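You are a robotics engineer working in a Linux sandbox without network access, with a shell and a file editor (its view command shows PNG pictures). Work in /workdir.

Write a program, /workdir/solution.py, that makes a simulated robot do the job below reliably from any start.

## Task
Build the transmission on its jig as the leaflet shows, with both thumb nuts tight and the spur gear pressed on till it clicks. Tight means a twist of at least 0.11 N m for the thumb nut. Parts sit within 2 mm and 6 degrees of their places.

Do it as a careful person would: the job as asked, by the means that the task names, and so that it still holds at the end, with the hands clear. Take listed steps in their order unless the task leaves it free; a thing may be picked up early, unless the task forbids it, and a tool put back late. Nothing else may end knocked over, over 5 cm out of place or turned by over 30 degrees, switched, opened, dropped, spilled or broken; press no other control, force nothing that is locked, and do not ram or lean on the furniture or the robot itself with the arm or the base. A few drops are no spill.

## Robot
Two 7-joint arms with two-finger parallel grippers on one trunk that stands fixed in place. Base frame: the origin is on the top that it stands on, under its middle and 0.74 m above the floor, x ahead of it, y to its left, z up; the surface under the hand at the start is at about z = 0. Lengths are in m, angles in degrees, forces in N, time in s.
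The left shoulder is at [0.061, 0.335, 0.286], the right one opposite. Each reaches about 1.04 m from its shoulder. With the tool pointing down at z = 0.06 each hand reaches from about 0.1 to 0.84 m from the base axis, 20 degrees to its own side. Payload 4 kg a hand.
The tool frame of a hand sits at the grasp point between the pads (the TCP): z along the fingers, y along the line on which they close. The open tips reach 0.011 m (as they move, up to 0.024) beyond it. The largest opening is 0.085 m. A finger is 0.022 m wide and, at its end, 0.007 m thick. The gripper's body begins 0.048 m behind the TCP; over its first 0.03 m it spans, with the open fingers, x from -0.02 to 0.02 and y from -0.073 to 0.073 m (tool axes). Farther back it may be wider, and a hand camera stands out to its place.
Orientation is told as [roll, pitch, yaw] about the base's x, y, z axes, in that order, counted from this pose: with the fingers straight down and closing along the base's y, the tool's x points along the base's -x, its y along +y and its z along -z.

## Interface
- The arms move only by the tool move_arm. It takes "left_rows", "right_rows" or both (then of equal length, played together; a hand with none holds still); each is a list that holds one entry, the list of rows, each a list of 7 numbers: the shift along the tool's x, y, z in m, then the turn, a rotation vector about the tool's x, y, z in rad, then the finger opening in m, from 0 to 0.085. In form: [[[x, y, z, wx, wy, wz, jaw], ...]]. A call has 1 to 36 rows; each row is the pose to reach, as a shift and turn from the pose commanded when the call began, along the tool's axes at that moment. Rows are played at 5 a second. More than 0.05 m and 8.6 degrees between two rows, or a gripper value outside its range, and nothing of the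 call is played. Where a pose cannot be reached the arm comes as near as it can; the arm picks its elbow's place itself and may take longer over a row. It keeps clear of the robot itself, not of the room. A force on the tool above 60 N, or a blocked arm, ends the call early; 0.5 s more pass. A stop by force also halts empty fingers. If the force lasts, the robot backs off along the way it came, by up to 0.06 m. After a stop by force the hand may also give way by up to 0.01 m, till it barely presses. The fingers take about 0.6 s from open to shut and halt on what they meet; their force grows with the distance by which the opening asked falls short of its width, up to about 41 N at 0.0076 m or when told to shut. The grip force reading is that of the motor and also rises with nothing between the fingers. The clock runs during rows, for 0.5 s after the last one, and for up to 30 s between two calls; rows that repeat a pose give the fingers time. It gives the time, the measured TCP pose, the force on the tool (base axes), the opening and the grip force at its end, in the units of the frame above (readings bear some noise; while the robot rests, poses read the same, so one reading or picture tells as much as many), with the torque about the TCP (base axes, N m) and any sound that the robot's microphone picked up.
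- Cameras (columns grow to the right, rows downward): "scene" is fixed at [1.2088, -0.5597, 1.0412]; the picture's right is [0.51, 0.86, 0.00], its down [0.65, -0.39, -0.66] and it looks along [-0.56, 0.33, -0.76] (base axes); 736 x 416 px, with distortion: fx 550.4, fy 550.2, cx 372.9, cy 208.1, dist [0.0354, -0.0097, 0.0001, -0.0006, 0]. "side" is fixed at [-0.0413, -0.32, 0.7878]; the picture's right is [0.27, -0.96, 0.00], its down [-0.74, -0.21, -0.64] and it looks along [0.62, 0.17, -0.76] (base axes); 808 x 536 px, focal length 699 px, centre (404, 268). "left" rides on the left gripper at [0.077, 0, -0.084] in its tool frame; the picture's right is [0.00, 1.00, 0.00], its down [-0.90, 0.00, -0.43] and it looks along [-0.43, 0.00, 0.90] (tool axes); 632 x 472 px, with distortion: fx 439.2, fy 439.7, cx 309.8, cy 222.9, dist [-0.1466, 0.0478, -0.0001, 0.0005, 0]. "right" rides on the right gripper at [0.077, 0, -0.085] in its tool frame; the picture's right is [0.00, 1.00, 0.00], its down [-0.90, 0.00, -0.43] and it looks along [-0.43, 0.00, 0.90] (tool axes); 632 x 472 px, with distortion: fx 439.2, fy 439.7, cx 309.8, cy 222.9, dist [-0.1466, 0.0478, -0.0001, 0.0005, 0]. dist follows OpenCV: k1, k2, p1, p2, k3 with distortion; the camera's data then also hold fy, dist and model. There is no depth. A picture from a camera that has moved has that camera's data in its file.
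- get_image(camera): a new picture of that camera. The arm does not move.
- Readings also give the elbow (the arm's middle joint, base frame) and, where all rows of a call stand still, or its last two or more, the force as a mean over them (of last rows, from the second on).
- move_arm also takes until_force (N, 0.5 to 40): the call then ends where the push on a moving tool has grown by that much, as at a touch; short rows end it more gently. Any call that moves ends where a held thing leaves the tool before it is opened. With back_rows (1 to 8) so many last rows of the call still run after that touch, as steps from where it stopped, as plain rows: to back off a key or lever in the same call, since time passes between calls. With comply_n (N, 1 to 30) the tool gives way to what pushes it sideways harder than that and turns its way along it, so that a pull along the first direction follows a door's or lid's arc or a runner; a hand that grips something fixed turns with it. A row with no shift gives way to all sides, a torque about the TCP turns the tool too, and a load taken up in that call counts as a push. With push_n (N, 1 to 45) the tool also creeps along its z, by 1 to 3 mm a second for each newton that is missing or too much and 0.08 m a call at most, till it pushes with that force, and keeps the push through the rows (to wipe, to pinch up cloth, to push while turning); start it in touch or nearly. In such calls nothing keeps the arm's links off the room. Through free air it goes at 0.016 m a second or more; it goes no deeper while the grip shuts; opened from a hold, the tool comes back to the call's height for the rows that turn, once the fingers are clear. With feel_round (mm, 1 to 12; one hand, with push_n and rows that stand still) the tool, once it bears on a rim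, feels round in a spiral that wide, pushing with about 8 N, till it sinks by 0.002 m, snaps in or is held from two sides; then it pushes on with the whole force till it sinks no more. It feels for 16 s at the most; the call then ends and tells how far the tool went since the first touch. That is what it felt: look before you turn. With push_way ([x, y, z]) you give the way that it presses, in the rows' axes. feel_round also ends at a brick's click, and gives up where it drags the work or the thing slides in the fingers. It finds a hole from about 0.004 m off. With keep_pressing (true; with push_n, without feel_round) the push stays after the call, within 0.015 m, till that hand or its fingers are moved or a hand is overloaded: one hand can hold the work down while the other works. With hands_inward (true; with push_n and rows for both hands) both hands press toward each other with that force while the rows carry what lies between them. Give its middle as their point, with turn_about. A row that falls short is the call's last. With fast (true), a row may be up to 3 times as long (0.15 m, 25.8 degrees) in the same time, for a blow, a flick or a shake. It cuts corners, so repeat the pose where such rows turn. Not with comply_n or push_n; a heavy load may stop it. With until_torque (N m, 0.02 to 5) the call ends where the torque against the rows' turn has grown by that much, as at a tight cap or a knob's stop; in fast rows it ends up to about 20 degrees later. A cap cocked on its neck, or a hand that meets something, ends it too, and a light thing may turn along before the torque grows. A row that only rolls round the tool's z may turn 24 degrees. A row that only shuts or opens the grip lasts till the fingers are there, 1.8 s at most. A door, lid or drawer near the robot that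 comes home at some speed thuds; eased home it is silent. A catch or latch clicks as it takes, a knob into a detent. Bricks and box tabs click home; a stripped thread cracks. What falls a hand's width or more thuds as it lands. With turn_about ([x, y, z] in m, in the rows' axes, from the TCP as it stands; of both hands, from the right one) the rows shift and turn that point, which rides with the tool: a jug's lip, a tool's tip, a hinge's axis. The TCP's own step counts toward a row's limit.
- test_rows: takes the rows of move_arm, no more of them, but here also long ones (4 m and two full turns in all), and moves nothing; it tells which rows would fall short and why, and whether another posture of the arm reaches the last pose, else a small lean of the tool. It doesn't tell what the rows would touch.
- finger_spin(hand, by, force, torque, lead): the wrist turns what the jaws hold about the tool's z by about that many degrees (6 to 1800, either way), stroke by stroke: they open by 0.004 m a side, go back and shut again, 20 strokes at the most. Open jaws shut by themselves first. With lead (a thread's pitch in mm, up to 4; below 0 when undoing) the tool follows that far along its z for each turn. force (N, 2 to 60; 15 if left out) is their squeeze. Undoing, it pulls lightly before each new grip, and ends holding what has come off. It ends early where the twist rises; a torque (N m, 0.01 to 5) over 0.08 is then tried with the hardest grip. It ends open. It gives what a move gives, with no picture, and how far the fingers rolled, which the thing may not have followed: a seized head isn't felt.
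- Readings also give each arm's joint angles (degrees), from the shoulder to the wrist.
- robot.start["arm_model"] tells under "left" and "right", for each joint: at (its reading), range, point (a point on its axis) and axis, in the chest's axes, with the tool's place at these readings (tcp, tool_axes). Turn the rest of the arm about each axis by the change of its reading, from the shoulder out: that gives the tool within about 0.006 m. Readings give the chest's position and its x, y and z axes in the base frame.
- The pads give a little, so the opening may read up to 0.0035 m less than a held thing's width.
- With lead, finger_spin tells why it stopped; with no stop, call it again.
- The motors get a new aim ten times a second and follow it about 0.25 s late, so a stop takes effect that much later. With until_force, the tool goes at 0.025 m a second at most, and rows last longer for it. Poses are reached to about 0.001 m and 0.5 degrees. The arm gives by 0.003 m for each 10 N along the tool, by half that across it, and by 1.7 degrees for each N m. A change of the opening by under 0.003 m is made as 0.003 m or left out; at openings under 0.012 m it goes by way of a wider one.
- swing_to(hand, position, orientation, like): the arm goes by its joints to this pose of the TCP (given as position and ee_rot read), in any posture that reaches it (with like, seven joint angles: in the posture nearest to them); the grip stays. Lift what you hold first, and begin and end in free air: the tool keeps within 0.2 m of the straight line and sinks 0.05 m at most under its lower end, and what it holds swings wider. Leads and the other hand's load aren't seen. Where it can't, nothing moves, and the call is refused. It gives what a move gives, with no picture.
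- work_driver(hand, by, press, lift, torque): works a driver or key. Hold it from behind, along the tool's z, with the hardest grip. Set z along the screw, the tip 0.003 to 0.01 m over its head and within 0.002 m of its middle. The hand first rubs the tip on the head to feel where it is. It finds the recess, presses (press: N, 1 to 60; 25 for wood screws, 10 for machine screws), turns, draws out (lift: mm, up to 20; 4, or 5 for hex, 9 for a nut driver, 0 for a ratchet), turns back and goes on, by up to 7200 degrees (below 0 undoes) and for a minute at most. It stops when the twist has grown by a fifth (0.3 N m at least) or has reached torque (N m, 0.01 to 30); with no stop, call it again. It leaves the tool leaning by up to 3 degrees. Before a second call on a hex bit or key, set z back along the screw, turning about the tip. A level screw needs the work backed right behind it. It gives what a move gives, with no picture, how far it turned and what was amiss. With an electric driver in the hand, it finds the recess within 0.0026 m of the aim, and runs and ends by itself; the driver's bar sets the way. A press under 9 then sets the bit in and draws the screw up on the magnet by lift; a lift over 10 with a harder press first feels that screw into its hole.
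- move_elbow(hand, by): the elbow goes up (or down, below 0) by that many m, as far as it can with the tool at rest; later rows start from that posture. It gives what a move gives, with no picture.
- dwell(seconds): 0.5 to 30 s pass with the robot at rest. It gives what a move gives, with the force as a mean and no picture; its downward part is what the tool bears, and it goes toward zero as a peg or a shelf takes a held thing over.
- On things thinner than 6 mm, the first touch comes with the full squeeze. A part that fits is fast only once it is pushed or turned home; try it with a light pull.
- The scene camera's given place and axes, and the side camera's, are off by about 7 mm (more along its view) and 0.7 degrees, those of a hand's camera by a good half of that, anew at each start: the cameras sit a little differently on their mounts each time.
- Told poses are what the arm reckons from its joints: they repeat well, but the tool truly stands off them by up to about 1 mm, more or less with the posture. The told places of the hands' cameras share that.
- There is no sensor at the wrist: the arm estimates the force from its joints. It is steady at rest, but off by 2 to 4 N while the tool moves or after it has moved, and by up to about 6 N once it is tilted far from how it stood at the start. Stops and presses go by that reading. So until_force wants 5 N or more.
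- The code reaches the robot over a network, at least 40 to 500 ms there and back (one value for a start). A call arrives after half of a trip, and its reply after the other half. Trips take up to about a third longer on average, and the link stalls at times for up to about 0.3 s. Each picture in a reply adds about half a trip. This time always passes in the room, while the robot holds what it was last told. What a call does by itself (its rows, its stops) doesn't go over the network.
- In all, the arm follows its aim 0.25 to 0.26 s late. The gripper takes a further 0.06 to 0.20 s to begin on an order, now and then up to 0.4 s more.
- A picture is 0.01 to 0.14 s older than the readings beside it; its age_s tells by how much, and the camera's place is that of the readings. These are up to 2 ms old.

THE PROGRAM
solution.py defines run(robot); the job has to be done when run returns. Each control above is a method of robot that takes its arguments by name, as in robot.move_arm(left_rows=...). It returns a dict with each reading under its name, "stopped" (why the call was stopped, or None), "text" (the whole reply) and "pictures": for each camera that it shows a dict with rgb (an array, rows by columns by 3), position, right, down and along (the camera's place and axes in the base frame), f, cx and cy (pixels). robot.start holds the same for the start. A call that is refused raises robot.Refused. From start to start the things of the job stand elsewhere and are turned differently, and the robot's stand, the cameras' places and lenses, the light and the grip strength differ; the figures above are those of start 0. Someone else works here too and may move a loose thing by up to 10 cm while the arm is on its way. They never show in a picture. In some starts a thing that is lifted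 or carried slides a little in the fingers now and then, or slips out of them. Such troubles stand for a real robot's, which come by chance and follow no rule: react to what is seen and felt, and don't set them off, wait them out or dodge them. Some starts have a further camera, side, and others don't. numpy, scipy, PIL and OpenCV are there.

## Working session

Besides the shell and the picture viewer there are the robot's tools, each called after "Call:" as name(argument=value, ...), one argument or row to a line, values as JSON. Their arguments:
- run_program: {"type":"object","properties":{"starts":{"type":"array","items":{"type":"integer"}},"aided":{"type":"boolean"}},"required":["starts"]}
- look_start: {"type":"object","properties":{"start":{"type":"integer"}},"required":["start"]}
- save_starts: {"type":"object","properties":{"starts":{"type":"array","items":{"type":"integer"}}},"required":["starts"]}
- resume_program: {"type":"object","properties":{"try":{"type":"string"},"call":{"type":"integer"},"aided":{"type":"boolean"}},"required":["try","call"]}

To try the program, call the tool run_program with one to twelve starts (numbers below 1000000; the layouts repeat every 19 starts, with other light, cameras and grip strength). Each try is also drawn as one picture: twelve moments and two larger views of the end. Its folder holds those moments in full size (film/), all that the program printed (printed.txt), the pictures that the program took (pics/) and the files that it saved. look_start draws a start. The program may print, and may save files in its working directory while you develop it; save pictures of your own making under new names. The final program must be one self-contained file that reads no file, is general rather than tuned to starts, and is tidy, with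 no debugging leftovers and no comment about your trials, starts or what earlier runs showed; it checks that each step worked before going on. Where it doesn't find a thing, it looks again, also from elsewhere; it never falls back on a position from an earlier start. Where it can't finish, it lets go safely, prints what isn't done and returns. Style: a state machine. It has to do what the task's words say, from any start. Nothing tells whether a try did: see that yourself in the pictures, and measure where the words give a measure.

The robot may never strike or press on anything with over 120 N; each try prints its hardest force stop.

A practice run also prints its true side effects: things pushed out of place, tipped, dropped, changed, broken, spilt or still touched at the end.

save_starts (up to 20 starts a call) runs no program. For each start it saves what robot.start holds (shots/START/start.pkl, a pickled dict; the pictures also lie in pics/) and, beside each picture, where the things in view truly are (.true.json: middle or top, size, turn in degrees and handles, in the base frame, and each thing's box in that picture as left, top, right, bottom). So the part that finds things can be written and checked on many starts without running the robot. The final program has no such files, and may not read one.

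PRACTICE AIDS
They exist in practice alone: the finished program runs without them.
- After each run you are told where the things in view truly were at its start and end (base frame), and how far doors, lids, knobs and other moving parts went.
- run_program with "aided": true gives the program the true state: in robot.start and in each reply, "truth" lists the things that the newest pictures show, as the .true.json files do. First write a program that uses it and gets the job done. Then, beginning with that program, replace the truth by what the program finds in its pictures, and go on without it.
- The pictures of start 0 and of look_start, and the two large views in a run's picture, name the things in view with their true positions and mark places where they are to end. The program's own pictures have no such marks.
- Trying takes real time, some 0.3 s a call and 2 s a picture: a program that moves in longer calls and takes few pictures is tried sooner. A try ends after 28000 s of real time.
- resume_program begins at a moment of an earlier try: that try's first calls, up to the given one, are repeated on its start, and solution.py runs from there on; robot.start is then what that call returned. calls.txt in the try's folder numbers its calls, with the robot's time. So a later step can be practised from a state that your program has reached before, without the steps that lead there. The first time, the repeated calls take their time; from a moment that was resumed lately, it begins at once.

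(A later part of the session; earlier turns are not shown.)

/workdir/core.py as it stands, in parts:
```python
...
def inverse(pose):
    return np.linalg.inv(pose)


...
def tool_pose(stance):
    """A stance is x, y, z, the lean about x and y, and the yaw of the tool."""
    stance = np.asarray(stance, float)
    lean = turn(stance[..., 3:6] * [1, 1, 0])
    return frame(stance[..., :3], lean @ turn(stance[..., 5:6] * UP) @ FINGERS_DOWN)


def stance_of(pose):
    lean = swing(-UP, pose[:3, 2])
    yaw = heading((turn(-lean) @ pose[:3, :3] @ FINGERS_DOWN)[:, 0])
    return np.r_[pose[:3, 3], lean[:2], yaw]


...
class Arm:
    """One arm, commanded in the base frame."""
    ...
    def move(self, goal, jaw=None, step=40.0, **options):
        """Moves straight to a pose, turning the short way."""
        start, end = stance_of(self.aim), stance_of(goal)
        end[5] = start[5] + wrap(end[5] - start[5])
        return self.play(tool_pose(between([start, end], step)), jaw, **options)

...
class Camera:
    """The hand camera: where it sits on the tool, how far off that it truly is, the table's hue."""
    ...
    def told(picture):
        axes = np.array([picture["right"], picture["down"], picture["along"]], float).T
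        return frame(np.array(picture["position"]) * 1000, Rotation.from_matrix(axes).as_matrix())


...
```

```bash
cd /workdir && cat src/g_job.py; cat dev/rec.py tr.sh rv.py
```

```text
# ---------------------------------------------------------------- the job

PARKED = (360, 290, 470, 0, 0, 25)
SWEEP = ((260, 270, 20), (350, 270, 0), (520, 270, 0), (660, 260, -5), (760, 240, -22))
SWEEP_LANES = (-80, -210, -10)
ROUND_THE_JIG = ((0, 30), (-100, 15), (-190, 30), (-280, 15))
NUT_TORQUE = 0.18
MOST_SETBACKS = 10


@dataclass
class Step:
    """One step of the leaflet.

    Heights are those of the part's underside: in its seat, where it can first touch the
    work, and below which it is caught and can be let go. The finger tips press it at
    press_height with the opening press_jaw.
    """
    name: str
    shape: Shape
    x: float
    y: float
    seat: float
    entry: float
    caught: float
    press_height: float = 0.0
    press_jaw: float = 0.0


STEPS = [
    Step("lower bearing", BEARING, 0, 0, 29.0, 34.0, 32.7, 8),
    Step("differential gear", DIFFERENTIAL, 0, 0, 21.5, 37.0, 30.0, 58),
    Step("idler gear", IDLER, IDLER_X, 0, 26.0, 34.0, 29.5, 40),
    Step("top shaft", TOP_SHAFT, TOP_X, 0, 26.3, 34.0, 29.5, 59),
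    Step("cover", COVER, 0, 0, 44.0, 85.3, 50.0, 18.6, 24),
    Step("first thumb nut", NUT, STUD_X, STUD_Y, 58.0, 69.0, 65.0),
    Step("second thumb nut", NUT, STUD_X, -STUD_Y, 58.0, 69.0, 65.0),
    Step("upper bearing", BEARING, 0, 0, 58.0, 79.5, 76.0, 8, 15),
    Step("spur gear", SPUR, TOP_X, 0, 72.5, 85.3, 80.0, 15),
]


class Job:
    """The state machine: each state does its work and returns the next one."""

    def __init__(self, robot):
        self.robot, self.arm = robot, Arm(robot, "right")
        self.camera = Camera(robot.start["pictures"]["right"], self.arm.pose)
        self.scene, self.jig, self.fitted = Scene(), None, []
        self.todo = list(STEPS)
        self.part = self.grasp = self.in_hand = self.spin = self.height = None
        self.barred = []
        self.setbacks = self.searches = self.offers = 0

    def run(self):
        state = self.prepare
        while state:
            try:
                state = state()
            except (Trouble, self.robot.Refused) as trouble:
                self.setbacks += 1
                print(f"{self.step.name}: {trouble}")
                state = self.recover if self.setbacks <= MOST_SETBACKS else self.finish
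        print("Not done: " + ", ".join(step.name for step in self.todo) if self.todo else "The transmission is built.")

    # -- helpers

    @property
    def step(self):
        return self.todo[0] if self.todo else STEPS[-1]

    def others(self, part):
        return [thing for thing in self.scene.things + ROBOT_POSTS if thing is not part]

    def look(self):
        return View(self.camera, self.robot.get_image(camera="right")["pictures"]["right"], self.arm.gap)

    def body(self, jaw):
        """Points on the hand and on what it holds, in the tool frame."""
        if self.in_hand is None:
            return hand_points(jaw)
        return np.r_[hand_points(self.grasp.width), carry(self.in_hand, self.part.shape.hull)]

    def go_home(self):
        self.arm.call("swing_to", position=list(HOME[:3] / 1000), orientation=[0, 0, 0], like=HOME_JOINTS)

    def travel(self, goal, jaw=None, then=()):
        """Goes to a pose from which the poses in then are in reach; False if there is no way."""
        body = self.body(self.arm.gap if jaw is None else max(jaw, self.arm.gap))
        for rows in islice(routes(self.arm, goal, body, self.scene.things + ROBOT_POSTS), 4):
            if self.arm.can_play(rows, then):
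                if not self.arm.play(rows, jaw):
                    raise Trouble("stopped on the way: " + self.arm.why)
                return True
        return False

    def lower(self, depth, force, step=5.0):
        """Goes straight down till the hand bears on something; tells whether it did."""
        self.arm.shift(-depth * UP, step=step, until_force=force)
        return bool(self.arm.reply["stopped"])

    def check_hold(self):
        if abs(self.arm.gap - self.grasp.width) > 2.0:
            self.in_hand = None
            raise Trouble(f"not in the fingers, which read {self.arm.gap:.1f} mm")

    def let_go(self, spare):
        self.arm.set_jaw(self.grasp.width + spare)
        self.in_hand = None

    def seat(self, height):
        """The part's pose over its seat."""
        return self.jig.pose @ flat(self.step.x, self.step.y, height, self.spin)

    def tool_over_seat(self, tip_height, gap):
        """The tool's pose on the seat's axis, with its finger tips at a height."""
        return self.seat(tip_height + overhang(gap)) @ frame(axes=CAMERA_AHEAD)

    def refit_jig(self, view, hiding):
        seen, match = align(self.jig, [view], [1.5, 1.5, 0.4, 0.1, 0.1, 0.5], hiding, reaches=(6, 4, 3, 2.5, 2))
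        LOG.append(("jig", (seen.pose - self.jig.pose)[:3, 3], heading(seen.pose[:3, 0]), match))
        if match > 0.5 and np.linalg.norm(seen.centre - self.jig.centre) < 3:
            self.jig.pose = flat(*seen.pose[:3, 3], heading(seen.pose[:3, 0]))

    def measure_hold(self, view):
        """Fits the held part to the picture; gives how far off it was and how well it matches."""
        guess = Thing(self.part.shape, view.tool @ self.in_hand)
        spread = [2, 2, 0.3, 1, 2, 3 if self.part.shape is COVER else 0.01]
        seen, match = align(guess, [view], spread, axes=view.tool[:3, :3], reaches=(8, 6, 4, 3, 2.5, 2, 2))
        hull = self.part.shape.hull
        off = np.linalg.norm(carry(seen.pose, hull) - carry(guess.pose, hull), axis=1).max()
        self.in_hand = inverse(view.tool) @ seen.pose
        LOG.append(("hold", self.in_hand[:3, 3], Rotation.from_matrix(self.in_hand[:3, :3] @ guess.pose[:3, :3].T @ view.tool[:3, :3]).as_rotvec(degrees=True), off, match))
        return off, match

    def sweep(self):
        """Pictures along the table, on another lane each time."""
        lane, views = SWEEP_LANES[self.searches % len(SWEEP_LANES)], []
        self.searches += 1
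        for x, z, lean in SWEEP:
            if self.travel(tool_pose([x, lane, z, 0, lean, 0]), OPEN):
                views.append(self.look())
        if not views:
            raise Trouble("the arm cannot go over the table")
        return views

    def circle(self):
        """Pictures of the jig from all sides."""
        views = []
        for yaw, slant in ROUND_THE_JIG:
            axes = turn(UP * yaw) @ turn([0, 25.5 - slant, 0]) @ FINGERS_DOWN
            eye = self.camera.on_tool @ [0, 0, 250, 1]
            if self.travel(frame(self.jig.centre - axes @ eye[:3], axes)):
                views.append(self.look())
        return views

    def take_stock(self, views):
        """Finds the leaflet, the gear block and the parts that are still to be fitted."""
        leaflet = find_leaflet(views)
        self.scene.things = [self.jig, *self.fitted] + [leaflet] * bool(leaflet)
        for shape in sorted([BLOCK] + [step.shape for step in self.todo], key=lambda s: (s is TOP_SHAFT, -s.radius)):
            thing, sure = self.scene.find(shape, views)
            LOG.append(("stock", shape.name, thing and thing.centre, thing and thing.tilt, sure))
            if sure > 0.4:
                self.scene.things.append(thing)
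        self.bare = from_above(views, "table", 0.0) > 0.5
        self.barred = []

    # -- states

    def prepare(self):
        """Parks the left arm and brings the right one into its working posture."""
        Arm(self.robot, "left").move(tool_pose(PARKED))
        joints = self.arm.reading("joint angles")
        if abs(joints[0]) > 90 or joints[1] < 0:
            self.go_home()
        return self.survey

    def survey(self):
        """Finds the jig, the camera's true place on the hand, and the parts."""
        views = self.sweep()
        hues = np.concatenate([log_colours(view.rgb)[:270:4, ::4, :2] for view in views[:4]])
        self.camera.table_hue = np.median(hues, (0, 1))
        jig, sure = Scene().find(JIG, views)
        if sure < 0.15:
            raise Trouble("the jig is not in sight")
        leaflet = find_leaflet(views)
        self.jig, self.scene.things = jig, [jig] + [leaflet] * bool(leaflet)
        try:
            round_it = self.circle()
            self.jig = calibrate(jig, [max(views, key=lambda v: v.shows(carry(jig.pose, JIG.points)).sum())] + round_it)
        except Trouble:
            self.jig = None
            raise
        self.take_stock(views + round_it)
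        return self.choose

    def search(self):
        """Looks the whole table over again."""
        self.take_stock(self.sweep() + self.circle())
        return self.choose

    def choose(self):
        """Chooses the part for this step and the way to grasp it."""
        options = []
        for part in self.scene.things:
            if part.shape is self.step.shape and part not in self.fitted:
                grasp = best_grasp(part, self.others(part), self.arm.aim, self.barred)
                if grasp:
                    options.append((grasp.cost + crowding(way_out(part, self.others(part))[1]), part, grasp))
        if not options:
            raise Trouble("no such part is in sight and in reach")
        _, self.part, self.grasp = min(options, key=lambda option: option[0])
        LOG.append(("grasp", stance_of(self.grasp.tool), self.grasp.jaw, self.grasp.fits, self.grasp.cost))
        if self.travel(self.grasp.stand_off, self.grasp.jaw, [self.grasp.tool]):
            return self.inspect
        self.barred.append(self.grasp.tool)
        return self.choose

    def inspect(self):
        """Looks at the part and its neighbours from close by, and corrects the grasp."""
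        view, part = self.look(), self.part
        seen, sure = self.scene.settle(part, [view], but=[part])
        LOG.append(("seen", seen.centre - part.centre, seen.tilt, sure))
        if sure < SURE:
            self.scene.things.remove(part)
            seen, sure = self.scene.find_at(part.shape, [view], [part.centre * [1, 1, 0]])
            LOG.append(("refound", seen and seen.centre - part.centre, sure))
            if sure < 0.45:
                raise Trouble("the part is not where it was")
            self.scene.things.append(part)
        part.pose = seen.pose
        for thing in self.scene.near(part.centre, 45, but=[part, self.jig, *self.fitted]):
            if thing.shape is not LEAFLET:
                seen, sure = self.scene.settle(thing, [view], but=[thing])
                if sure > 0.7 and np.linalg.norm(seen.centre - thing.centre) < 4:
                    thing.pose = seen.pose
        grasp = best_grasp(part, self.others(part), self.arm.aim, self.barred)
        if not grasp or turned_by(grasp.tool, self.arm.aim) > 8 or np.linalg.norm((grasp.stand_off - self.arm.aim)[:3, 3]) > 10:
            self.setbacks += 0.25
            return self.choose if self.setbacks <= MOST_SETBACKS else self.finish
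        self.grasp = grasp
        return self.pick

    def pick(self):
        """Grips the part and lifts it."""
        arm, grasp, part = self.arm, self.grasp, self.part
        arm.move(grasp.stand_off, grasp.jaw)
        if not arm.move(grasp.tool, step=10, until_force=7):
            self.barred.append(grasp.tool)
            raise Trouble("the fingers met something on the way down: " + arm.why)
        arm.set_jaw(0)
        self.check_hold()
        self.scene.things.remove(part)
        self.in_hand = inverse(arm.pose) @ part.pose
        self.measure_hold(self.look())
        aside = way_out(part, self.others(part))[0]
        rise = [2 * UP, 3 * UP + aside, 20 * UP + aside, 45 * UP + aside, 70 * UP + aside]
        arm.play(frame(rise) @ arm.aim)
        self.check_hold()
        self.offers = 0
        return self.bring if grasp.fits else self.set_down

    def set_down(self):
        """Stands the part upright on a free spot, to take it again with a better grasp."""
        shape, things = self.part.shape, self.scene.things + ROBOT_POSTS
        spots = GRID[::6, ::6][minimum_filter(self.bare, int(2 * shape.radius / CELL) + 6)[::6, ::6]]
        spots = spots[(spots[:, 0] > 340) & (spots[:, 0] < 720) & (np.abs(spots[:, 1] + 130) < 170)]
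        here = (self.arm.aim @ self.in_hand)
        room = np.min([thing.distance(spots[:, None] + np.outer([4, 20, 40], UP)).min(1) for thing in things], 0)
        costs = np.linalg.norm(spots - here[:3, 3], axis=1) / 30 + np.maximum(0, 50 + shape.radius - room)
        for spot, yaw in product(spots[np.argsort(costs)[:12]], sorted(range(-180, 180, 20), key=abs)):
            stood = resting(shape, turn(UP * (yaw + heading(here[:3, 0]))), spot)
            tool = stood.pose @ inverse(self.in_hand)
            over = frame(45 * UP) @ tool
            if (in_reach(np.array([tool, over]), 1).all()
                    and clearance(swept(carry(tool, self.body(0)), 45 * UP), things) > 12
                    and getattr(best_grasp(stood, things, tool, []), "fits", False)
                    and self.travel(over, then=[tool])):
                break
        else:
            raise Trouble("no free spot to set the part down")
        self.check_hold()
        self.arm.shift(-33 * UP)
        self.lower(17, 5, step=1.5)
        self.check_hold()
        LOG.append(("stood", (self.arm.pose @ self.in_hand)[:3, 3] - stood.pose[:3, 3]))
        self.let_go(12)
        self.scene.things.append(stood)
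        self.barred = []
        self.arm.move(self.arm.aim @ frame((0, 0, -STAND_OFF)), step=15)
        return self.choose

    def bring(self):
        """Carries the part over its seat."""
        step, things = self.step, self.scene.things + ROBOT_POSTS
        if step.shape is not COVER:
            self.in_hand = self.in_hand @ flat(yaw=heading(inverse(self.in_hand)[:3, 0]))
        fingers = np.r_[hand_points(self.grasp.width), hand_points(self.grasp.width + 6)]
        for self.spin in (0,) if step.shape is COVER else (0, 30, -30, 60, -60, 90, -90, 180):
            tool = self.seat(step.seat + 2) @ inverse(self.in_hand)
            over = self.seat(step.entry + 40) @ inverse(self.in_hand)
            if clearance(swept(carry(tool, fingers), 40 * UP), things) > 0.5 and self.travel(over, then=[tool]):
                self.check_hold()
                self.lower(28, 8)
                return self.offer
        raise Trouble("no way to the seat")

    def offer(self):
        """Measures the part against the jig and lowers it into its seat."""
        arm, step = self.arm, self.step
        self.check_hold()
        view = self.look()
        self.measure_hold(view)
        self.refit_jig(view, [Thing(step.shape, view.tool @ self.in_hand), *self.fitted])
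        arm.move(self.seat(step.entry + 6) @ inverse(self.in_hand))
        self.offers += 1
        while True:
            origin = (arm.pose @ self.in_hand)[:3, 3]
            self.height = origin[2] - self.jig.pose[2, 3]
            off = (self.seat(self.height)[:3, 3] - origin) * [1, 1, 0]
            LOG.append(("down", self.height, off[:2], arm.force))
            depth = min(4.0, self.height - step.seat + 2)
            if depth < 1 or not arm.shift(0.7 * np.clip(off, -1, 1) - depth * UP, step=2.2, until_force=6):
                break
        self.check_hold()
        self.height = (arm.pose @ self.in_hand)[2, 3] - self.jig.pose[2, 3]
        LOG.append(("height", self.height, arm.force))
        if self.height > step.caught:
            arm.move(self.seat(step.entry + 12) @ inverse(self.in_hand), step=8)
            if self.offers < 4:
                return self.offer
            raise Trouble("the part does not go into its seat")
        self.let_go(6 if step.shape is BEARING else 10)
        if step.shape is NUT:
            return self.screw
        arm.shift(45 * UP, step=12)
        return self.press if step.shape in (BEARING, SPUR) or self.height > step.seat + 1.2 else self.check

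    def press(self):
        """Presses the part home with the finger tips."""
        arm, step = self.arm, self.step
        arm.set_jaw(step.press_jaw)
        for force in (25, 40, 40):
            arm.move(self.tool_over_seat(self.height + step.press_height + 4, step.press_jaw), step=15)
            depth = self.height - step.seat + 26
            self.lower(depth, force, step=depth / 19.5)
            self.height = arm.pose[2, 3] - self.tool_over_seat(step.press_height, step.press_jaw)[2, 3]
            LOG.append(("pressed", force, self.height, arm.force, arm.heard))
            if "snap" in arm.heard if step.shape is SPUR else self.height < step.seat + 0.9:
                arm.shift(45 * UP, step=15)
                return self.check
        raise Trouble("the part does not go home")

    def screw(self):
        """Runs the nut down and tightens it."""
        arm = self.arm
        for _ in range(6):
            arm.move(self.tool_over_seat(self.height + 4.5, 18.6))
            arm.call("finger_spin", by=1200, force=15, torque=NUT_TORQUE, lead=0.8)
            self.height = arm.pose[2, 3] - self.tool_over_seat(4.5, 18.6)[2, 3]
            LOG.append(("spun", self.height, arm.reply["text"].split("\n")[-3:]))
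            if "rose to the torque" in arm.reply["text"]:
                arm.shift(45 * UP, step=15)
                arm.call("move_elbow", by=0.3)
                return self.check
            self.spin = heading((inverse(self.jig.pose) @ arm.pose)[:3, 0])
        raise Trouble("the nut does not come tight")

    def check(self):
        """Sees that the part sits in its place."""
        step = self.step
        self.spin = 0
        part = Thing(step.shape, self.seat(step.seat))
        self.scene.things.append(part)
        self.travel(self.tool_over_seat(part.centre[2] + 75, 45), 45)
        view = self.look()
        self.refit_jig(view, [part, *self.fitted])
        part.pose = self.seat(step.seat)
        seen, match = align(part, [view], [1, 1, 1, 2, 2, 0.01], [self.jig, *self.fitted])
        LOG.append(("check", seen.centre - part.centre, seen.tilt, match, likeness(seen, np.zeros((1, 3)), [view], [self.jig, *self.fitted])))
        if match < 0.4 or np.linalg.norm(seen.centre - part.centre) > 2.5 or seen.tilt > 5:
            raise Trouble("the part does not show in its place")
        self.fitted.append(part)
        self.todo.pop(0)
        self.barred, self.arm.heard, self.setbacks = [], "", 0
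        return self.choose if self.todo else self.finish

    def recover(self):
        """Gets the hand clear, and sets down what it holds or looks again."""
        arm = self.arm
        if self.in_hand is None and arm.gap < 40:
            arm.set_jaw(arm.gap + 5)
        arm.shift(max(0, 150 - arm.aim[2, 3]) * UP, step=15)
        arm.call("move_elbow", by=0.3)
        if self.in_hand is not None:
            return self.set_down
        return self.search if self.jig else self.survey

    def finish(self):
        """Leaves the hand clear of everything."""
        self.arm.shift(max(0, 200 - self.arm.aim[2, 3]) * UP)


def run(robot):
    Job(robot).run()
import pickle as _pk, time as _tm
_job=None;_f=open('trace.txt','w');_n=[0]
def _fmt(v):
    if isinstance(v,np.ndarray): return np.array2string(v,precision=2,suppress_small=True,max_line_width=200)
    if isinstance(v,(float,np.floating)): return f'{v:.2f}'
    if isinstance(v,(tuple,list)): return '('+' '.join(_fmt(x) for x in v)+')'
    return str(v)
class _Log:
    def append(self,e): _f.write('    '+' '.join(_fmt(x) for x in e)+'\n');_f.flush()
LOG=_Log()
class _Robot:
    def __init__(s,r): s.r=r;s.start=r.start;s.Refused=r.Refused;s.calls=0;s.truth=r.start.get('truth')
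    def __getattr__(s,k):
        f=getattr(s.r,k)
        def g(**a):
            s.calls+=1;r=f(**a)
            if r.get('truth'): s.truth=r['truth']
            L=[l for l in r.get('text','').split('\n') if l.startswith(('heard','stopped')) and 'as much as was asked' not in l or 'out of reach' in l or 'fall short' in l]
            if L: LOG.append(('!',s.calls,k,' | '.join(L)[:300]))
            return r
        return g
def _wrap(name):
    f=getattr(Job,name)
    def g(self):
        _f.write(f"[{self.robot.calls} t{self.arm.reply['time_s']:.0f} c{_tm.process_time():.0f}] {self.step.name}: {name} q{_fmt(self.arm.reading('joint angles').round())}\n");_f.flush();self._state=name
        try: return f(self)
        except Exception as e:
            _f.write(f'    TROUBLE {type(e).__name__} {e}\n');_f.flush();raise
    setattr(Job,name,g)
for _k,_v in list(vars(Job).items()):
    if _k in 'prepare survey search choose inspect pick set_down bring offer press screw check recover finish'.split() or _k in globals().get('MORE_STATES',()): _wrap(_k)
def _look(self):
    p=self.robot.get_image(camera='right')['pictures']['right'];v=View(self.camera,p,self.arm.gap)
    d=dict(pic=p,gap=self.arm.gap,state=self._state,step=self.step.name,error=self.camera.error,on_tool=self.camera.on_tool,hue=self.camera.table_hue,in_hand=self.in_hand,
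           things=[(t.shape.name,t.pose) for t in self.scene.things],fitted=[(t.shape.name,t.pose) for t in self.fitted],part=self.part and (self.part.shape.name,self.part.pose),truth=self.robot.truth,call=self.robot.calls)
    _pk.dump(d,open(f'v{_n[0]:03d}.pkl','wb'));LOG.append(('view',_n[0]));_n[0]+=1
    return v
Job.look=_look
def run(robot):
    global _job
    cv2.setNumThreads(1)
    _job=Job(_Robot(robot));_job.run()
#!/bin/bash
# tr.sh run [from-pattern] : compact trace
grep -v "stock\|^    view\|move_elbow" runs/$1/trace.txt | sed 's/ q\[.*//; s/  */ /g; s/\[ /[/g; s/ \]/]/g' | cut -c1-${W:-170} | awk '/ down /{n++; last=$0; next} {if(n){print " ("n")" last; n=0} print}' | awk '/^\[/{printf "\n%s",$0; next}{printf " |%s",$0}'; echo
from core import *
import core,pickle,glob,data
np.set_printoptions(suppress=True,precision=2,linewidth=170)
SH={s.name:s for s in (JIG,BLOCK,LEAFLET,BEARING,DIFFERENTIAL,IDLER,TOP_SHAFT,COVER,NUT,SPUR)}
def load(run,n):
    d=pickle.load(open(f'runs/{run}/v{n:03d}.pkl','rb'))
    cam=Camera.__new__(Camera);cam.on_tool=d['on_tool'];cam.error=d['error'];cam.table_hue=d['hue']
    v=View(cam,d['pic'],d['gap']);v.d=d
    v.things=[Thing(SH[n],p) for n,p in d['things']];v.fitted=[Thing(SH[n],p) for n,p in d['fitted']]
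    v.held=Thing(SH[d['part'][0]],v.tool@d['in_hand']) if d['in_hand'] is not None else None
    return v
def index(run):
    out=[]
    for f in sorted(glob.glob(f'runs/{run}/v*.pkl')):
        d=pickle.load(open(f,'rb'));out.append((int(f[-7:-4]),d['step'],d['state']))
    return out
def draw(v,things,s=1,gamma=.7,box=None,dots=True):
    im=cv2.resize((255*(v.rgb/255)**gamma).astype(np.uint8),None,fx=s,fy=s,interpolation=cv2.INTER_CUBIC)
    for t in things if dots else []:
        if t.shape is LEAFLET: continue
        P,n=v.edges(t,[o for o in things if o is not t])
        for p in (v.project(carry(t.pose,P)) if len(P) else []): cv2.circle(im,tuple(np.round((p+.5)*s-.5).astype(int)),1 if s>1 else 0,(0,255,0) if t is not things[0] else (255,0,255),-1)
    if box: im=im[int(box[1]*s):int(box[3]*s),int(box[0]*s):int(box[2]*s)]
    return im
```

```bash
cd /workdir && ls runs && W=140 ./tr.sh 014_start7 | cut -c1-700 | head -90
```

```text
002_start0
003_start0
004_start9
005_start9
006_start7
007_start7
008_start7
009_start9
010_start0
010_start14
010_start15
010_start8
011_start1
011_start10
011_start11
011_start12
011_start13
011_start2
011_start3
011_start4
011_start5
011_start6
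011_start7
011_start9
012_start16
012_start17
012_start18
013_start0
014_start0
014_start7
014_start9
015_start7

[0 t0 c0] lower bearing: prepare
[2 t9 c0] lower bearing: survey | calibrated [2.14 -1.45 0.39 -0.09 0.03 -0.25 514.2 -71.63 -0.05] 5 0.59
[29 t35 c32] lower bearing: choose | grasp [628.52 -181.94 27.1 -0.01 -0.01 75.] 43.50 True 0.47
[31 t64 c32] lower bearing: inspect | seen [0.15 0.81 -0.01] 0.01 0.97
[32 t64 c32] lower bearing: pick | hold [-0.94 -0.95 27.47] [-0.03 -0.31 0.] 1.82 0.99
[37 t72 c32] lower bearing: bring | TROUBLE Trouble no way to the seat
[37 t72 c32] lower bearing: recover
[39 t75 c32] lower bearing: set_down | stood [-0.59 -0.29 -0.08]
[45 t82 c32] lower bearing: choose | grasp [638.02 -243.89 27. 0. -0. 74.9] 43.50 True 0.00
[47 t84 c32] lower bearing: inspect | seen [-1.29 -0.45 -0.01] 0.00 0.97
[48 t84 c32] lower bearing: pick | hold [-1.14 -0.99 26.93] [-0.21 -0.61 -0.] 0.86 1.00
[53 t92 c32] lower bearing: bring | TROUBLE Trouble no way to the seat
[53 t92 c33] lower bearing: recover
[55 t94 c33] lower bearing: set_down | stood [0.95 1.34 -0.23]
[61 t102 c33] lower bearing: choose | grasp [638.02 -243.89 27. 0. -0. 74.8] 43.50 True 0.04
[63 t103 c33] lower bearing: inspect | seen [-0.17 0.5 -0.01] 0.00 0.98
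[64 t103 c33] lower bearing: pick | hold [-0.17 -0.97 26.95] [-0.09 -0.41 0.] 1.25 1.00
[69 t111 c33] lower bearing: bring
[72 t117 c33] lower bearing: offer | hold [-0.24 -0.88 26.98] [0.09 -0.54 0.] 0.20 0.94 | jig [-0.61 0.89 -0.02] -0.00 0.91 | (4) down 33.35 [-0.2 -0.35] [-1.2 0.1 9.1] | height 31.96 [1.3 1.6 0.9]
[80 t126 c33] lower bearing: press | pressed 25 29.77 [0.2 -0.1 0.6] 
[84 t133 c33] lower bearing: check | jig [0.16 -0.43 -0.09] -0.00 0.95 | check [0.26 0.37 -0.21] 0.22 0.98 ([0.96] [0.8])
[87 t134 c33] differential gear: choose | grasp [307.21 -198.28 60.25 0.01 0.02 180.] 27.10 True 0.00
[89 t137 c33] differential gear: inspect | seen [0.36 0.26 -0.] 0.03 0.66
[90 t137 c33] differential gear: pick | hold [0.98 0.2 59.13] [-0.12 0.48 0.] 0.46 0.74
[95 t144 c34] differential gear: bring
[98 t148 c34] differential gear: offer | hold [1.9 -0.16 59.21] [0.8 1.64 -0.] 1.02 0.74 | jig [-0. 0.16 0.08] 0.04 0.89 | (3) down 36.90 [0.22 -0.07] [-1.1 -0.1 4.4] | height 36.90 [-0.4 0.1 0.8]
[104 t154 c34] differential gear: offer | hold [3.78 -1.02 59.07] [1.05 2.89 -0.] 2.09 0.74 | jig [0. -0.17 0.04] 0.02 0.90 | (3) down 37.01 [-0.57 0.03] [1. -1.4 2.3] | height 36.91 [0.3 -0.3 0.]
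[110 t159 c34] differential gear: offer | hold [4.21 -1.42 58.92] [0.4 0.63 -0.] 0.61 0.76 | jig [-0.04 0.07 -0.04] 0.04 0.90 | (3) down 36.87 [-0.02 -0.8] [0.3 1.7 2.7] | height 36.88 [0. 0.6 0.8]
[116 t165 c34] differential gear: offer | hold [4.21 -1.61 58.82] [0.27 -0.04 -0.] 0.25 0.77 | jig [0.08 -0.04 -0.] 0.05 0.90 | (3) down 37.08 [-0.05 0.07] [0.2 0.6 3.6] | height 36.98 [1.1 1.1 0.5] | TROUBLE Trouble the part does not go into its seat
[122 t170 c34] differential gear: recover
[124 t173 c34] differential gear: set_down | stood [0.25 -0.15 0.43]
[130 t182 c34] differential gear: choose | grasp [614. -244. 60.29 0. -0. -179.91] 27.10 True 0.24
[132 t184 c34] differential gear: inspect | seen [0.02 -0.6 -0.02] 0.01 0.38 | refound [-5.29 -2.2 -0.03] 0.77
[133 t184 c34] differential gear: pick | hold [0.56 0.03 60.42] [-1.05 -1.08 -0.] 1.68 0.76
[138 t191 c34] differential gear: bring
[141 t196 c34] differential gear: offer | hold [1.82 0.64 60.47] [-0.52 1.32 -0.] 1.41 0.80 | jig [-0.07 -0.02 -0.01] 0.06 0.91 | (21) down 20.00 [-1.6 -0.87] [5.3 4.8 34.8] | height 20.00 [5.3 4.8 34.8]
[165 t219 c35] differential gear: check | jig [0.46 -0.03 0.04] 0.02 0.92 | check [-0.71 0.13 -0.45] 0.13 0.81 ([0.8] [0.85])
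[168 t220 c35] idler gear: choose | grasp [379.17 -138.88 53.29 0.01 0.01 -180.] 24.00 True 0.00
[170 t222 c35] idler gear: inspect | seen [-0.27 0.37 -0.04] 0.01 0.83
[171 t222 c35] idler gear: pick | hold [0.76 -1.32 53.09] [0.3 0.38 0.] 0.63 0.74
[176 t229 c35] idler gear: bring
[179 t235 c35] idler gear: offer | hold [0.13 -1.99 53.14] [0.38 -1.45 0.] 0.93 0.72 | jig [-0.34 0.13 -0.01] -0.04 0.93 | (3) down 33.55 [-0.72 -0.07] [-0.5 -0.2 3.9] | height 33.55 [0.1 0.2 0.6]
[185 t243 c35] idler gear: offer | hold [0.11 -2.04 53.15] [0.05 -0.02 -0.] 0.06 0.73 | jig [-0.23 0.35 -0.04] -0.05 0.94 | (3) down 33.69 [-0.43 -0.08] [-1.8 0.1 3.7] | height 33.69 [-1. 0.3 1.2]
[191 t249 c35] idler gear: offer | hold [0.06 -2.54 53.11] [0.76 -0.22 0.] 0.50 0.73 | jig [0.2 -0.39 0.05] -0.05 0.94 | (3) down 33.65 [-0.16 -0.32] [-0.9 -0.6 3.7] | height 33.65 [-0.1 -0.3 0.6]
[197 t255 c35] idler gear: offer | hold [-0.06 -2.7 53.11] [0.22 -0.26 -0.] 0.21 0.75 | jig [-0.32 -0.11 0.08] -0.04 0.95 | (3) down 33.47 [0.08 -0.4] [-1.4 0.5 2.6] | height 33.47 [-0.4 0.9 0.4] | TROUBLE Trouble the part does not go into its seat
[203 t260 c35] idler gear: recover
[205 t262 c35] idler gear: set_down | stood [0.03 -0.05 -0.46]
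[211 t271 c36] idler gear: choose | grasp [614. -244. 53.55 0. -0. 179.97] 24.00 True 0.10
[213 t273 c36] idler gear: inspect | seen [-0.25 -0.79 0.01] 0.01 0.33 | refound [-1.35 -3.03 -0.01] 0.74
[214 t273 c36] idler gear: pick | hold [2.31 0.12 53.68] [-1.11 0.95 -0.] 1.40 0.77
[219 t280 c36] idler gear: bring
[222 t286 c36] idler gear: offer | hold [2.59 0.27 53.67] [-0.55 0.39 0.] 0.32 0.66 | jig [0.23 0.23 -0.02] -0.02 0.93 | (14) down 24.88 [-1.06 -0.92] [0.8 2.9 25.8] | height 24.88 [0.8 2.9 25.8]
[239 t303 c36] idler gear: check | jig [0.49 -0.24 -0.06] -0.08 0.95 | check [-0.08 0.07 -0.74] 2.27 0.83 ([0.68] [0.95])
[242 t304 c36] top shaft: choose | grasp [304.39 -109.6 55.09 -0.03 -0.06 180.] 25.90 True 0.01
[244 t307 c37] top shaft: inspect | seen [-1.6 1.14 0.01] 0.09 0.82
[245 t307 c37] top shaft: pick | hold [-0.68 -0.08 55.66] [-0.58 -1.81 -0.] 1.36 0.76
[250 t315 c37] top shaft: bring
[253 t320 c37] top shaft: offer | hold [-1.53 0.2 55.69] [-0.46 -0.79 -0.] 0.90 0.84 | jig [-0.35 0.08 0.21] -0.09 0.95 | (3) down 32.60 [0.68 -0.23] [-0.5 0.7 0.7] | height 32.00 [-0.3 0.7 0.4]
[259 t326 c37] top shaft: offer | hold [-2.01 0.63 55.71] [-0.55 -0.75 -0.] 0.65 0.82 | jig [0.03 0.14 0.03] -0.11 0.93 | (3) down 33.64 [0. 0.23] [-0.4 0. 3.7] | height 33.14 [-0.4 0.4 0.8]
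[265 t331 c37] top shaft: offer | hold [-2.12 0.63 55.74] [-0.08 -0.12 -0.] 0.11 0.81 | jig [-0. -0.08 0.02] -0.10 0.95 | (3) down 33.58 [-0.39 0.06] [-1.3 0.5 2.6] | height 33.58 [-0.8 0.5 0.8]
[271 t337 c37] top shaft: offer | hold [-2.21 0.72 55.78] [-0.13 -0.08 -0.] 0.13 0.84 | jig [-0.01 0.07 0.1] -0.12 0.95 | (4) down 33.36 [-0.59 -0.19] [-1.8 1. 8.2] | height 33.36 [-0.2 0.9 0.9] | TROUBLE Trouble the part does not go into its seat
[278 t344 c37] top shaft: recover
[280 t346 c37] top shaft: set_down | stood [0.49 0.63 -0.1]
[286 t356 c37] top shaft: choose | grasp [614. -244. 55.28 0. -0. 179.92] 25.90 True 0.16
[288 t357 c37] top shaft: inspect | seen [1.29 0.85 0.01] 0.01 0.63
[289 t357 c38] top shaft: pick | hold [0.07 0.79 54.82] [-1.18 -1.54 -0.] 1.79 0.71
[294 t364 c38] top shaft: bring
[297 t368 c38] top shaft: offer | hold [1.14 1.67 54.87] [-1.24 1.15 -0.] 1.39 0.71 | jig [0. 0.15 0.] -0.15 0.94 | (16) down 25.27 [-0.71 0.11] [-4.6 -9.9 24.8] | height 25.27 [-4.6 -9.9 24.8]
[316 t386 c38] top shaft: check | jig [0.39 -0.5 -0.12] -0.15 0.94 | check [-0.17 0.13 0.13] 0.78 0.83 ([0.46] [0.7])
[319 t387 c38] cover: choose | grasp [737.03 -222.22 20.13 -0.03 -0.1 170.41] 80.90 True 0.38
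[321 t389 c38] cover: inspect | seen [-0.48 0.46 0.02] 0.11 0.97
[322 t389 c38] cover: pick | hold [0.85 -0.83 19.99] [-0.08 0.27 -0.23] 1.86 0.89
[327 t397 c38] cover: bring
[330 t401 c38] cover: offer | hold [0.93 -0.87 19.91] [0.03 0.13 -0.12] 0.35 0.89 | jig [-0.69 0.37 0.26] -0.19 0.90 | (10) down 55.92 [-0.64 -0.74] [4.1 3.5 1.2] | height 52.91 [3.6 2.6 -0.4]
[343 t415 c39] cover: offer | hold [1.02 -0.86 19.84] [-0.01 -0.03 -0.09] 0.18 0.90 | jig [0.02 0.02 0.19] -0.18 0.94 | (11) down 53.00 [-0.84 -0.78] [4.1 3.6 2.5] | height 49.40 [1.2 0.5 0.5]
[358 t430 c39] cover: press | pressed 25 44.42 [-0.7 -0.1 2.7] 
[362 t438 c39] cover: check | jig [1.47 -0.37 0.05] -0.07 0.88 | check [-0.2 -0.05 -0.38] 0.74 0.89 ([0.76] [0.93])
[365 t439 c39] first thumb nut: choose | grasp [400.22 -111.64 27.82 -0. 0. 180.] 34.60 True 0.01
[367 t441 c39] first thumb nut: inspect | seen [-0.49 0.19 -0.01] 0.01 0.99
[368 t441 c39] first thumb nut: pick | hold [-3.78 5.08 26.64] [0.11 -0.29 0.] 1.60 0.31
[373 t449 c39] first thumb nut: bring
[376 t454 c39] first thumb nut: offer | hold [-3.58 5.2 26.62] [0.05 0.06 -0.] 0.24 0.39 | jig [-1.06 0.85 0.16] -0.20 0.92 | (4) down 65.52 [-1.66 -2.37] [1.3 2.4 3.3] | height 65.71 [1.3 2.5 1.1]
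[383 t460 c39] first thumb nut: offer | hold [-3.27 5.27 26.61] [-0.03 0.34 -0.] 0.32 0.34 | jig [0.09 0.18 0.2] -0.27 0.95 | (3) down 66.47 [-1.1 -1.42] [1.1 1.5 3.] | height 66.38 [0.3 0.2 1.9]
[389 t466 c39] first thumb nut: offer | hold [-3.23 5.23 26.59] [0.07 0.25 -0.] 0.08 0.39 | jig [-0.34 -0.24 0.15] -0.30 0.94 | (3) down 66.54 [-1.06 -1.31] [-0.6 0.8 1.] | height 66.44 [-0.7 0.7 1.3]
[395 t472 c40] first thumb nut: offer | hold [-3.71 5.16 26.58] [0.01 0. -0.] 0.48 0.45 | jig [0.03 0.07 0.11] -0.29 0.95 | (3) down 66.23 [-0.65 -1.5] [-0.4 0.8 0.5] | height 66.23 [-0.5 0.7 0.6] | TROUBLE Trouble the part does not go into its seat
[401 t477 c40] first thumb nut: recover
[403 t479 c40] first thumb nut: set_down | stood [-0.04 -0.37 0.13]
[409 t488 c40] first thumb nut: choose | grasp [662. 20. 28.22 0. -0. 179.9] 34.60 True 0.02
[411 t489 c40] first thumb nut: inspect | seen [0.51 0.67 0.01] 0.00 0.27 | refound [0.74 3.68 -0.01] 0.98
```

View /workdir/start0/pics/000_scene.png

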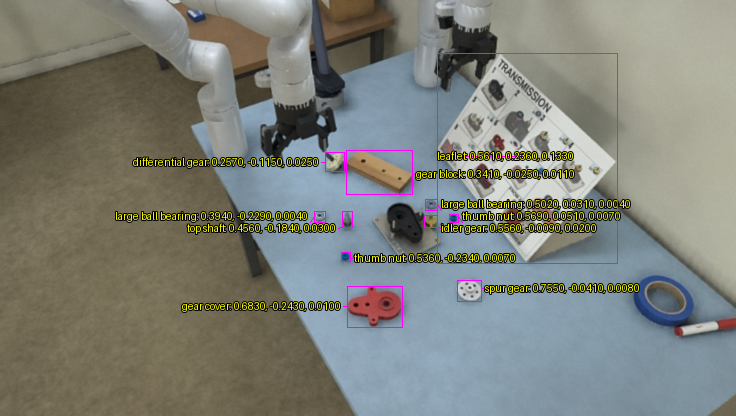

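```bash
cd /workdir && cat build.py && cat > dev/t_img.py <<'EOF'
def run(robot):
    np.set_printoptions(suppress=True,precision=2,linewidth=170)
    arm=Arm(robot,'right')
    cam=Camera(robot.start['pictures']['right'],arm.pose)
    print('on_tool',cam.on_tool[:3,3])
    for st in ([450,-200,250,0,0,0],[450,-200,250,0,0,-90],[450,-200,250,0,0,-180],[520,-70,150,0,0,-180]):
        arm.move(tool_pose(st))
        for k in range(3):
            r=robot.get_image(camera='right')
            if k==0 and st[5]==0: print(list(r.keys()),list(r['pictures']['right'].keys()),r['text'][:300])
            t=Camera.told(r['pictures']['right'])
            if 'right_position' in r: arm.reply=r
            d=inverse(arm.pose)@t
            print(r.get('time_s'),stance_of(arm.pose)-st,d[:3,3],Rotation.from_matrix(d[:3,:3]).as_rotvec(degrees=True),t[:3,3])
            if k==1: arm.reply=robot.dwell(seconds=0.5)
EOF
python3 build.py dev/t_img.py
```

```text
import sys,glob
parts=sorted(glob.glob('src/*.py'))
txt=''.join(open(p).read() for p in parts)
open('core.py','w').write(txt)
for t in sys.argv[1:]: txt+='\n\n'+open(t).read()
open('solution.py','w').write(txt)
print(len(txt.split('\n')),'lines')
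1356 lines
```

Call:
run_program(
  starts=[9],
  aided=true,
)

```text
start 9: the program ran to its end; ended at 21 s after 20 calls; force stops 0; side effects: none; picture: runs/016_start9/film.png
truly, at the start (base frame, m): differential gear middle [0.4, -0.271, 0.029], turned 0.0 degrees; idler gear middle [0.263, -0.157, 0.02], turned -99.0 degrees; top shaft middle [0.516, -0.168, 0.03], turned 109.0 degrees; large ball bearing middle [0.578, -0.189, 0.004], turned -34.0 degrees; large ball bearing middle [0.293, 0.091, 0.004], turned -16.0 degrees; gear cover middle [0.695, -0.178, 0.01], turned 152.0 degrees; thumb nut middle [0.589, 0.0, 0.007], turned 156.0 degrees; thumb nut middle [0.485, -0.151, 0.007], turned 32.0 degrees; spur gear middle [0.869, -0.047, 0.008], turned -180.0 degrees; leaflet middle [0.646, 0.183, 0.133], turned 3.0 degrees; gear block middle [0.35, -0.025, 0.011], turned 0.0 degrees
truly, at the end (base frame, m): differential gear middle [0.4, -0.271, 0.029], turned 0.0 degrees; idler gear middle [0.263, -0.157, 0.02], turned -99.0 degrees; top shaft middle [0.516, -0.168, 0.03], turned 109.0 degrees; large ball bearing middle [0.578, -0.189, 0.004], turned -34.0 degrees; large ball bearing middle [0.293, 0.091, 0.004], turned -16.0 degrees; gear cover middle [0.695, -0.178, 0.01], turned 152.0 degrees; thumb nut middle [0.589, 0.0, 0.007], turned 156.0 degrees; thumb nut middle [0.485, -0.151, 0.007], turned 32.0 degrees; spur gear middle [0.869, -0.047, 0.008], turned -180.0 degrees; gear block middle [0.35, -0.025, 0.011], turned 0.0 degrees; leaflet middle [0.646, 0.183, 0.133], turned 3.0 degrees
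on_tool [ 75.95  -0.63 -84.33]
['stopped', 'text', 'taken', 'truth', 'pictures'] ['position', 'right', 'down', 'along', 'f', 'cx', 'cy', 'fy', 'dist', 'model', 'age_s', 'rgb'] taken
None [-0.5 -0.2 -0.2 -0.1 -0.1 -0.1] [ 75.65  -0.38 -84.63] [-20.08 -19.94  88.29] [ 373.7 -200.3  334.3]
None [-0.5 -0.2 -0.2 -0.1 -0.1 -0.1] [ 75.85  -0.38 -84.43] [-20.12 -19.91  88.31] [ 373.5 -200.3  334.1]
None [-0.3 -0.1  0.  -0.  -0.1 -0.1] [ 75.95  -0.33 -84.33] [-20.04 -19.99  88.29] [ 373.6 -200.3  334.2]
None [ 0.   0.1 -0.3  0.1  0.2  0.2] [ 76.64   0.67 -84.17] [-20.07 -19.99  88.24] [ 450.7 -123.4  334. ]
None [ 0.   0.1 -0.3  0.1  0.2  0.2] [ 76.54   0.67 -84.07] [-20.06 -19.98  88.2 ] [ 450.7 -123.5  333.9]
None [-0.1  0.  -0.4  0.1  0.2  0.3] [ 76.74   0.91 -84.17] [-20.04 -20.01  88.29] [ 450.7 -123.4  333.9]
None [ 0.1 -0.3 -0.3  0.3  0.1  0.1] [ 77.45   0.09 -84.34] [-20.03 -19.86  88.22] [ 527.7 -200.7  333.9]
None [ 0.1 -0.3 -0.3  0.3  0.1  0.1] [ 77.45   0.09 -84.24] [-20.05 -19.87  88.17] [ 527.7 -200.7  333.8]
None [ 0.1 -0.2 -0.4  0.3  0.1  0.3] [ 77.45   0.46 -84.34] [-20.02 -19.91  88.37] [ 527.7 -200.7  333.8]
None [ 0.   0.   1.1  0.  -0.1  0.2] [ 77.85   0.07 -84.46] [-20.01 -19.89  88.33] [597.7 -69.8 235.7]
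None [ 0.   0.   1.1  0.  -0.1  0.2] [ 77.75   0.17 -84.26] [-20.04 -19.9   88.34] [597.6 -69.9 235.5]
None [ 0.   0.1  1.2  0.  -0.1  0.2] [ 77.75   0.27 -84.16] [-20.04 -19.9   88.33] [597.6 -69.9 235.5]
```

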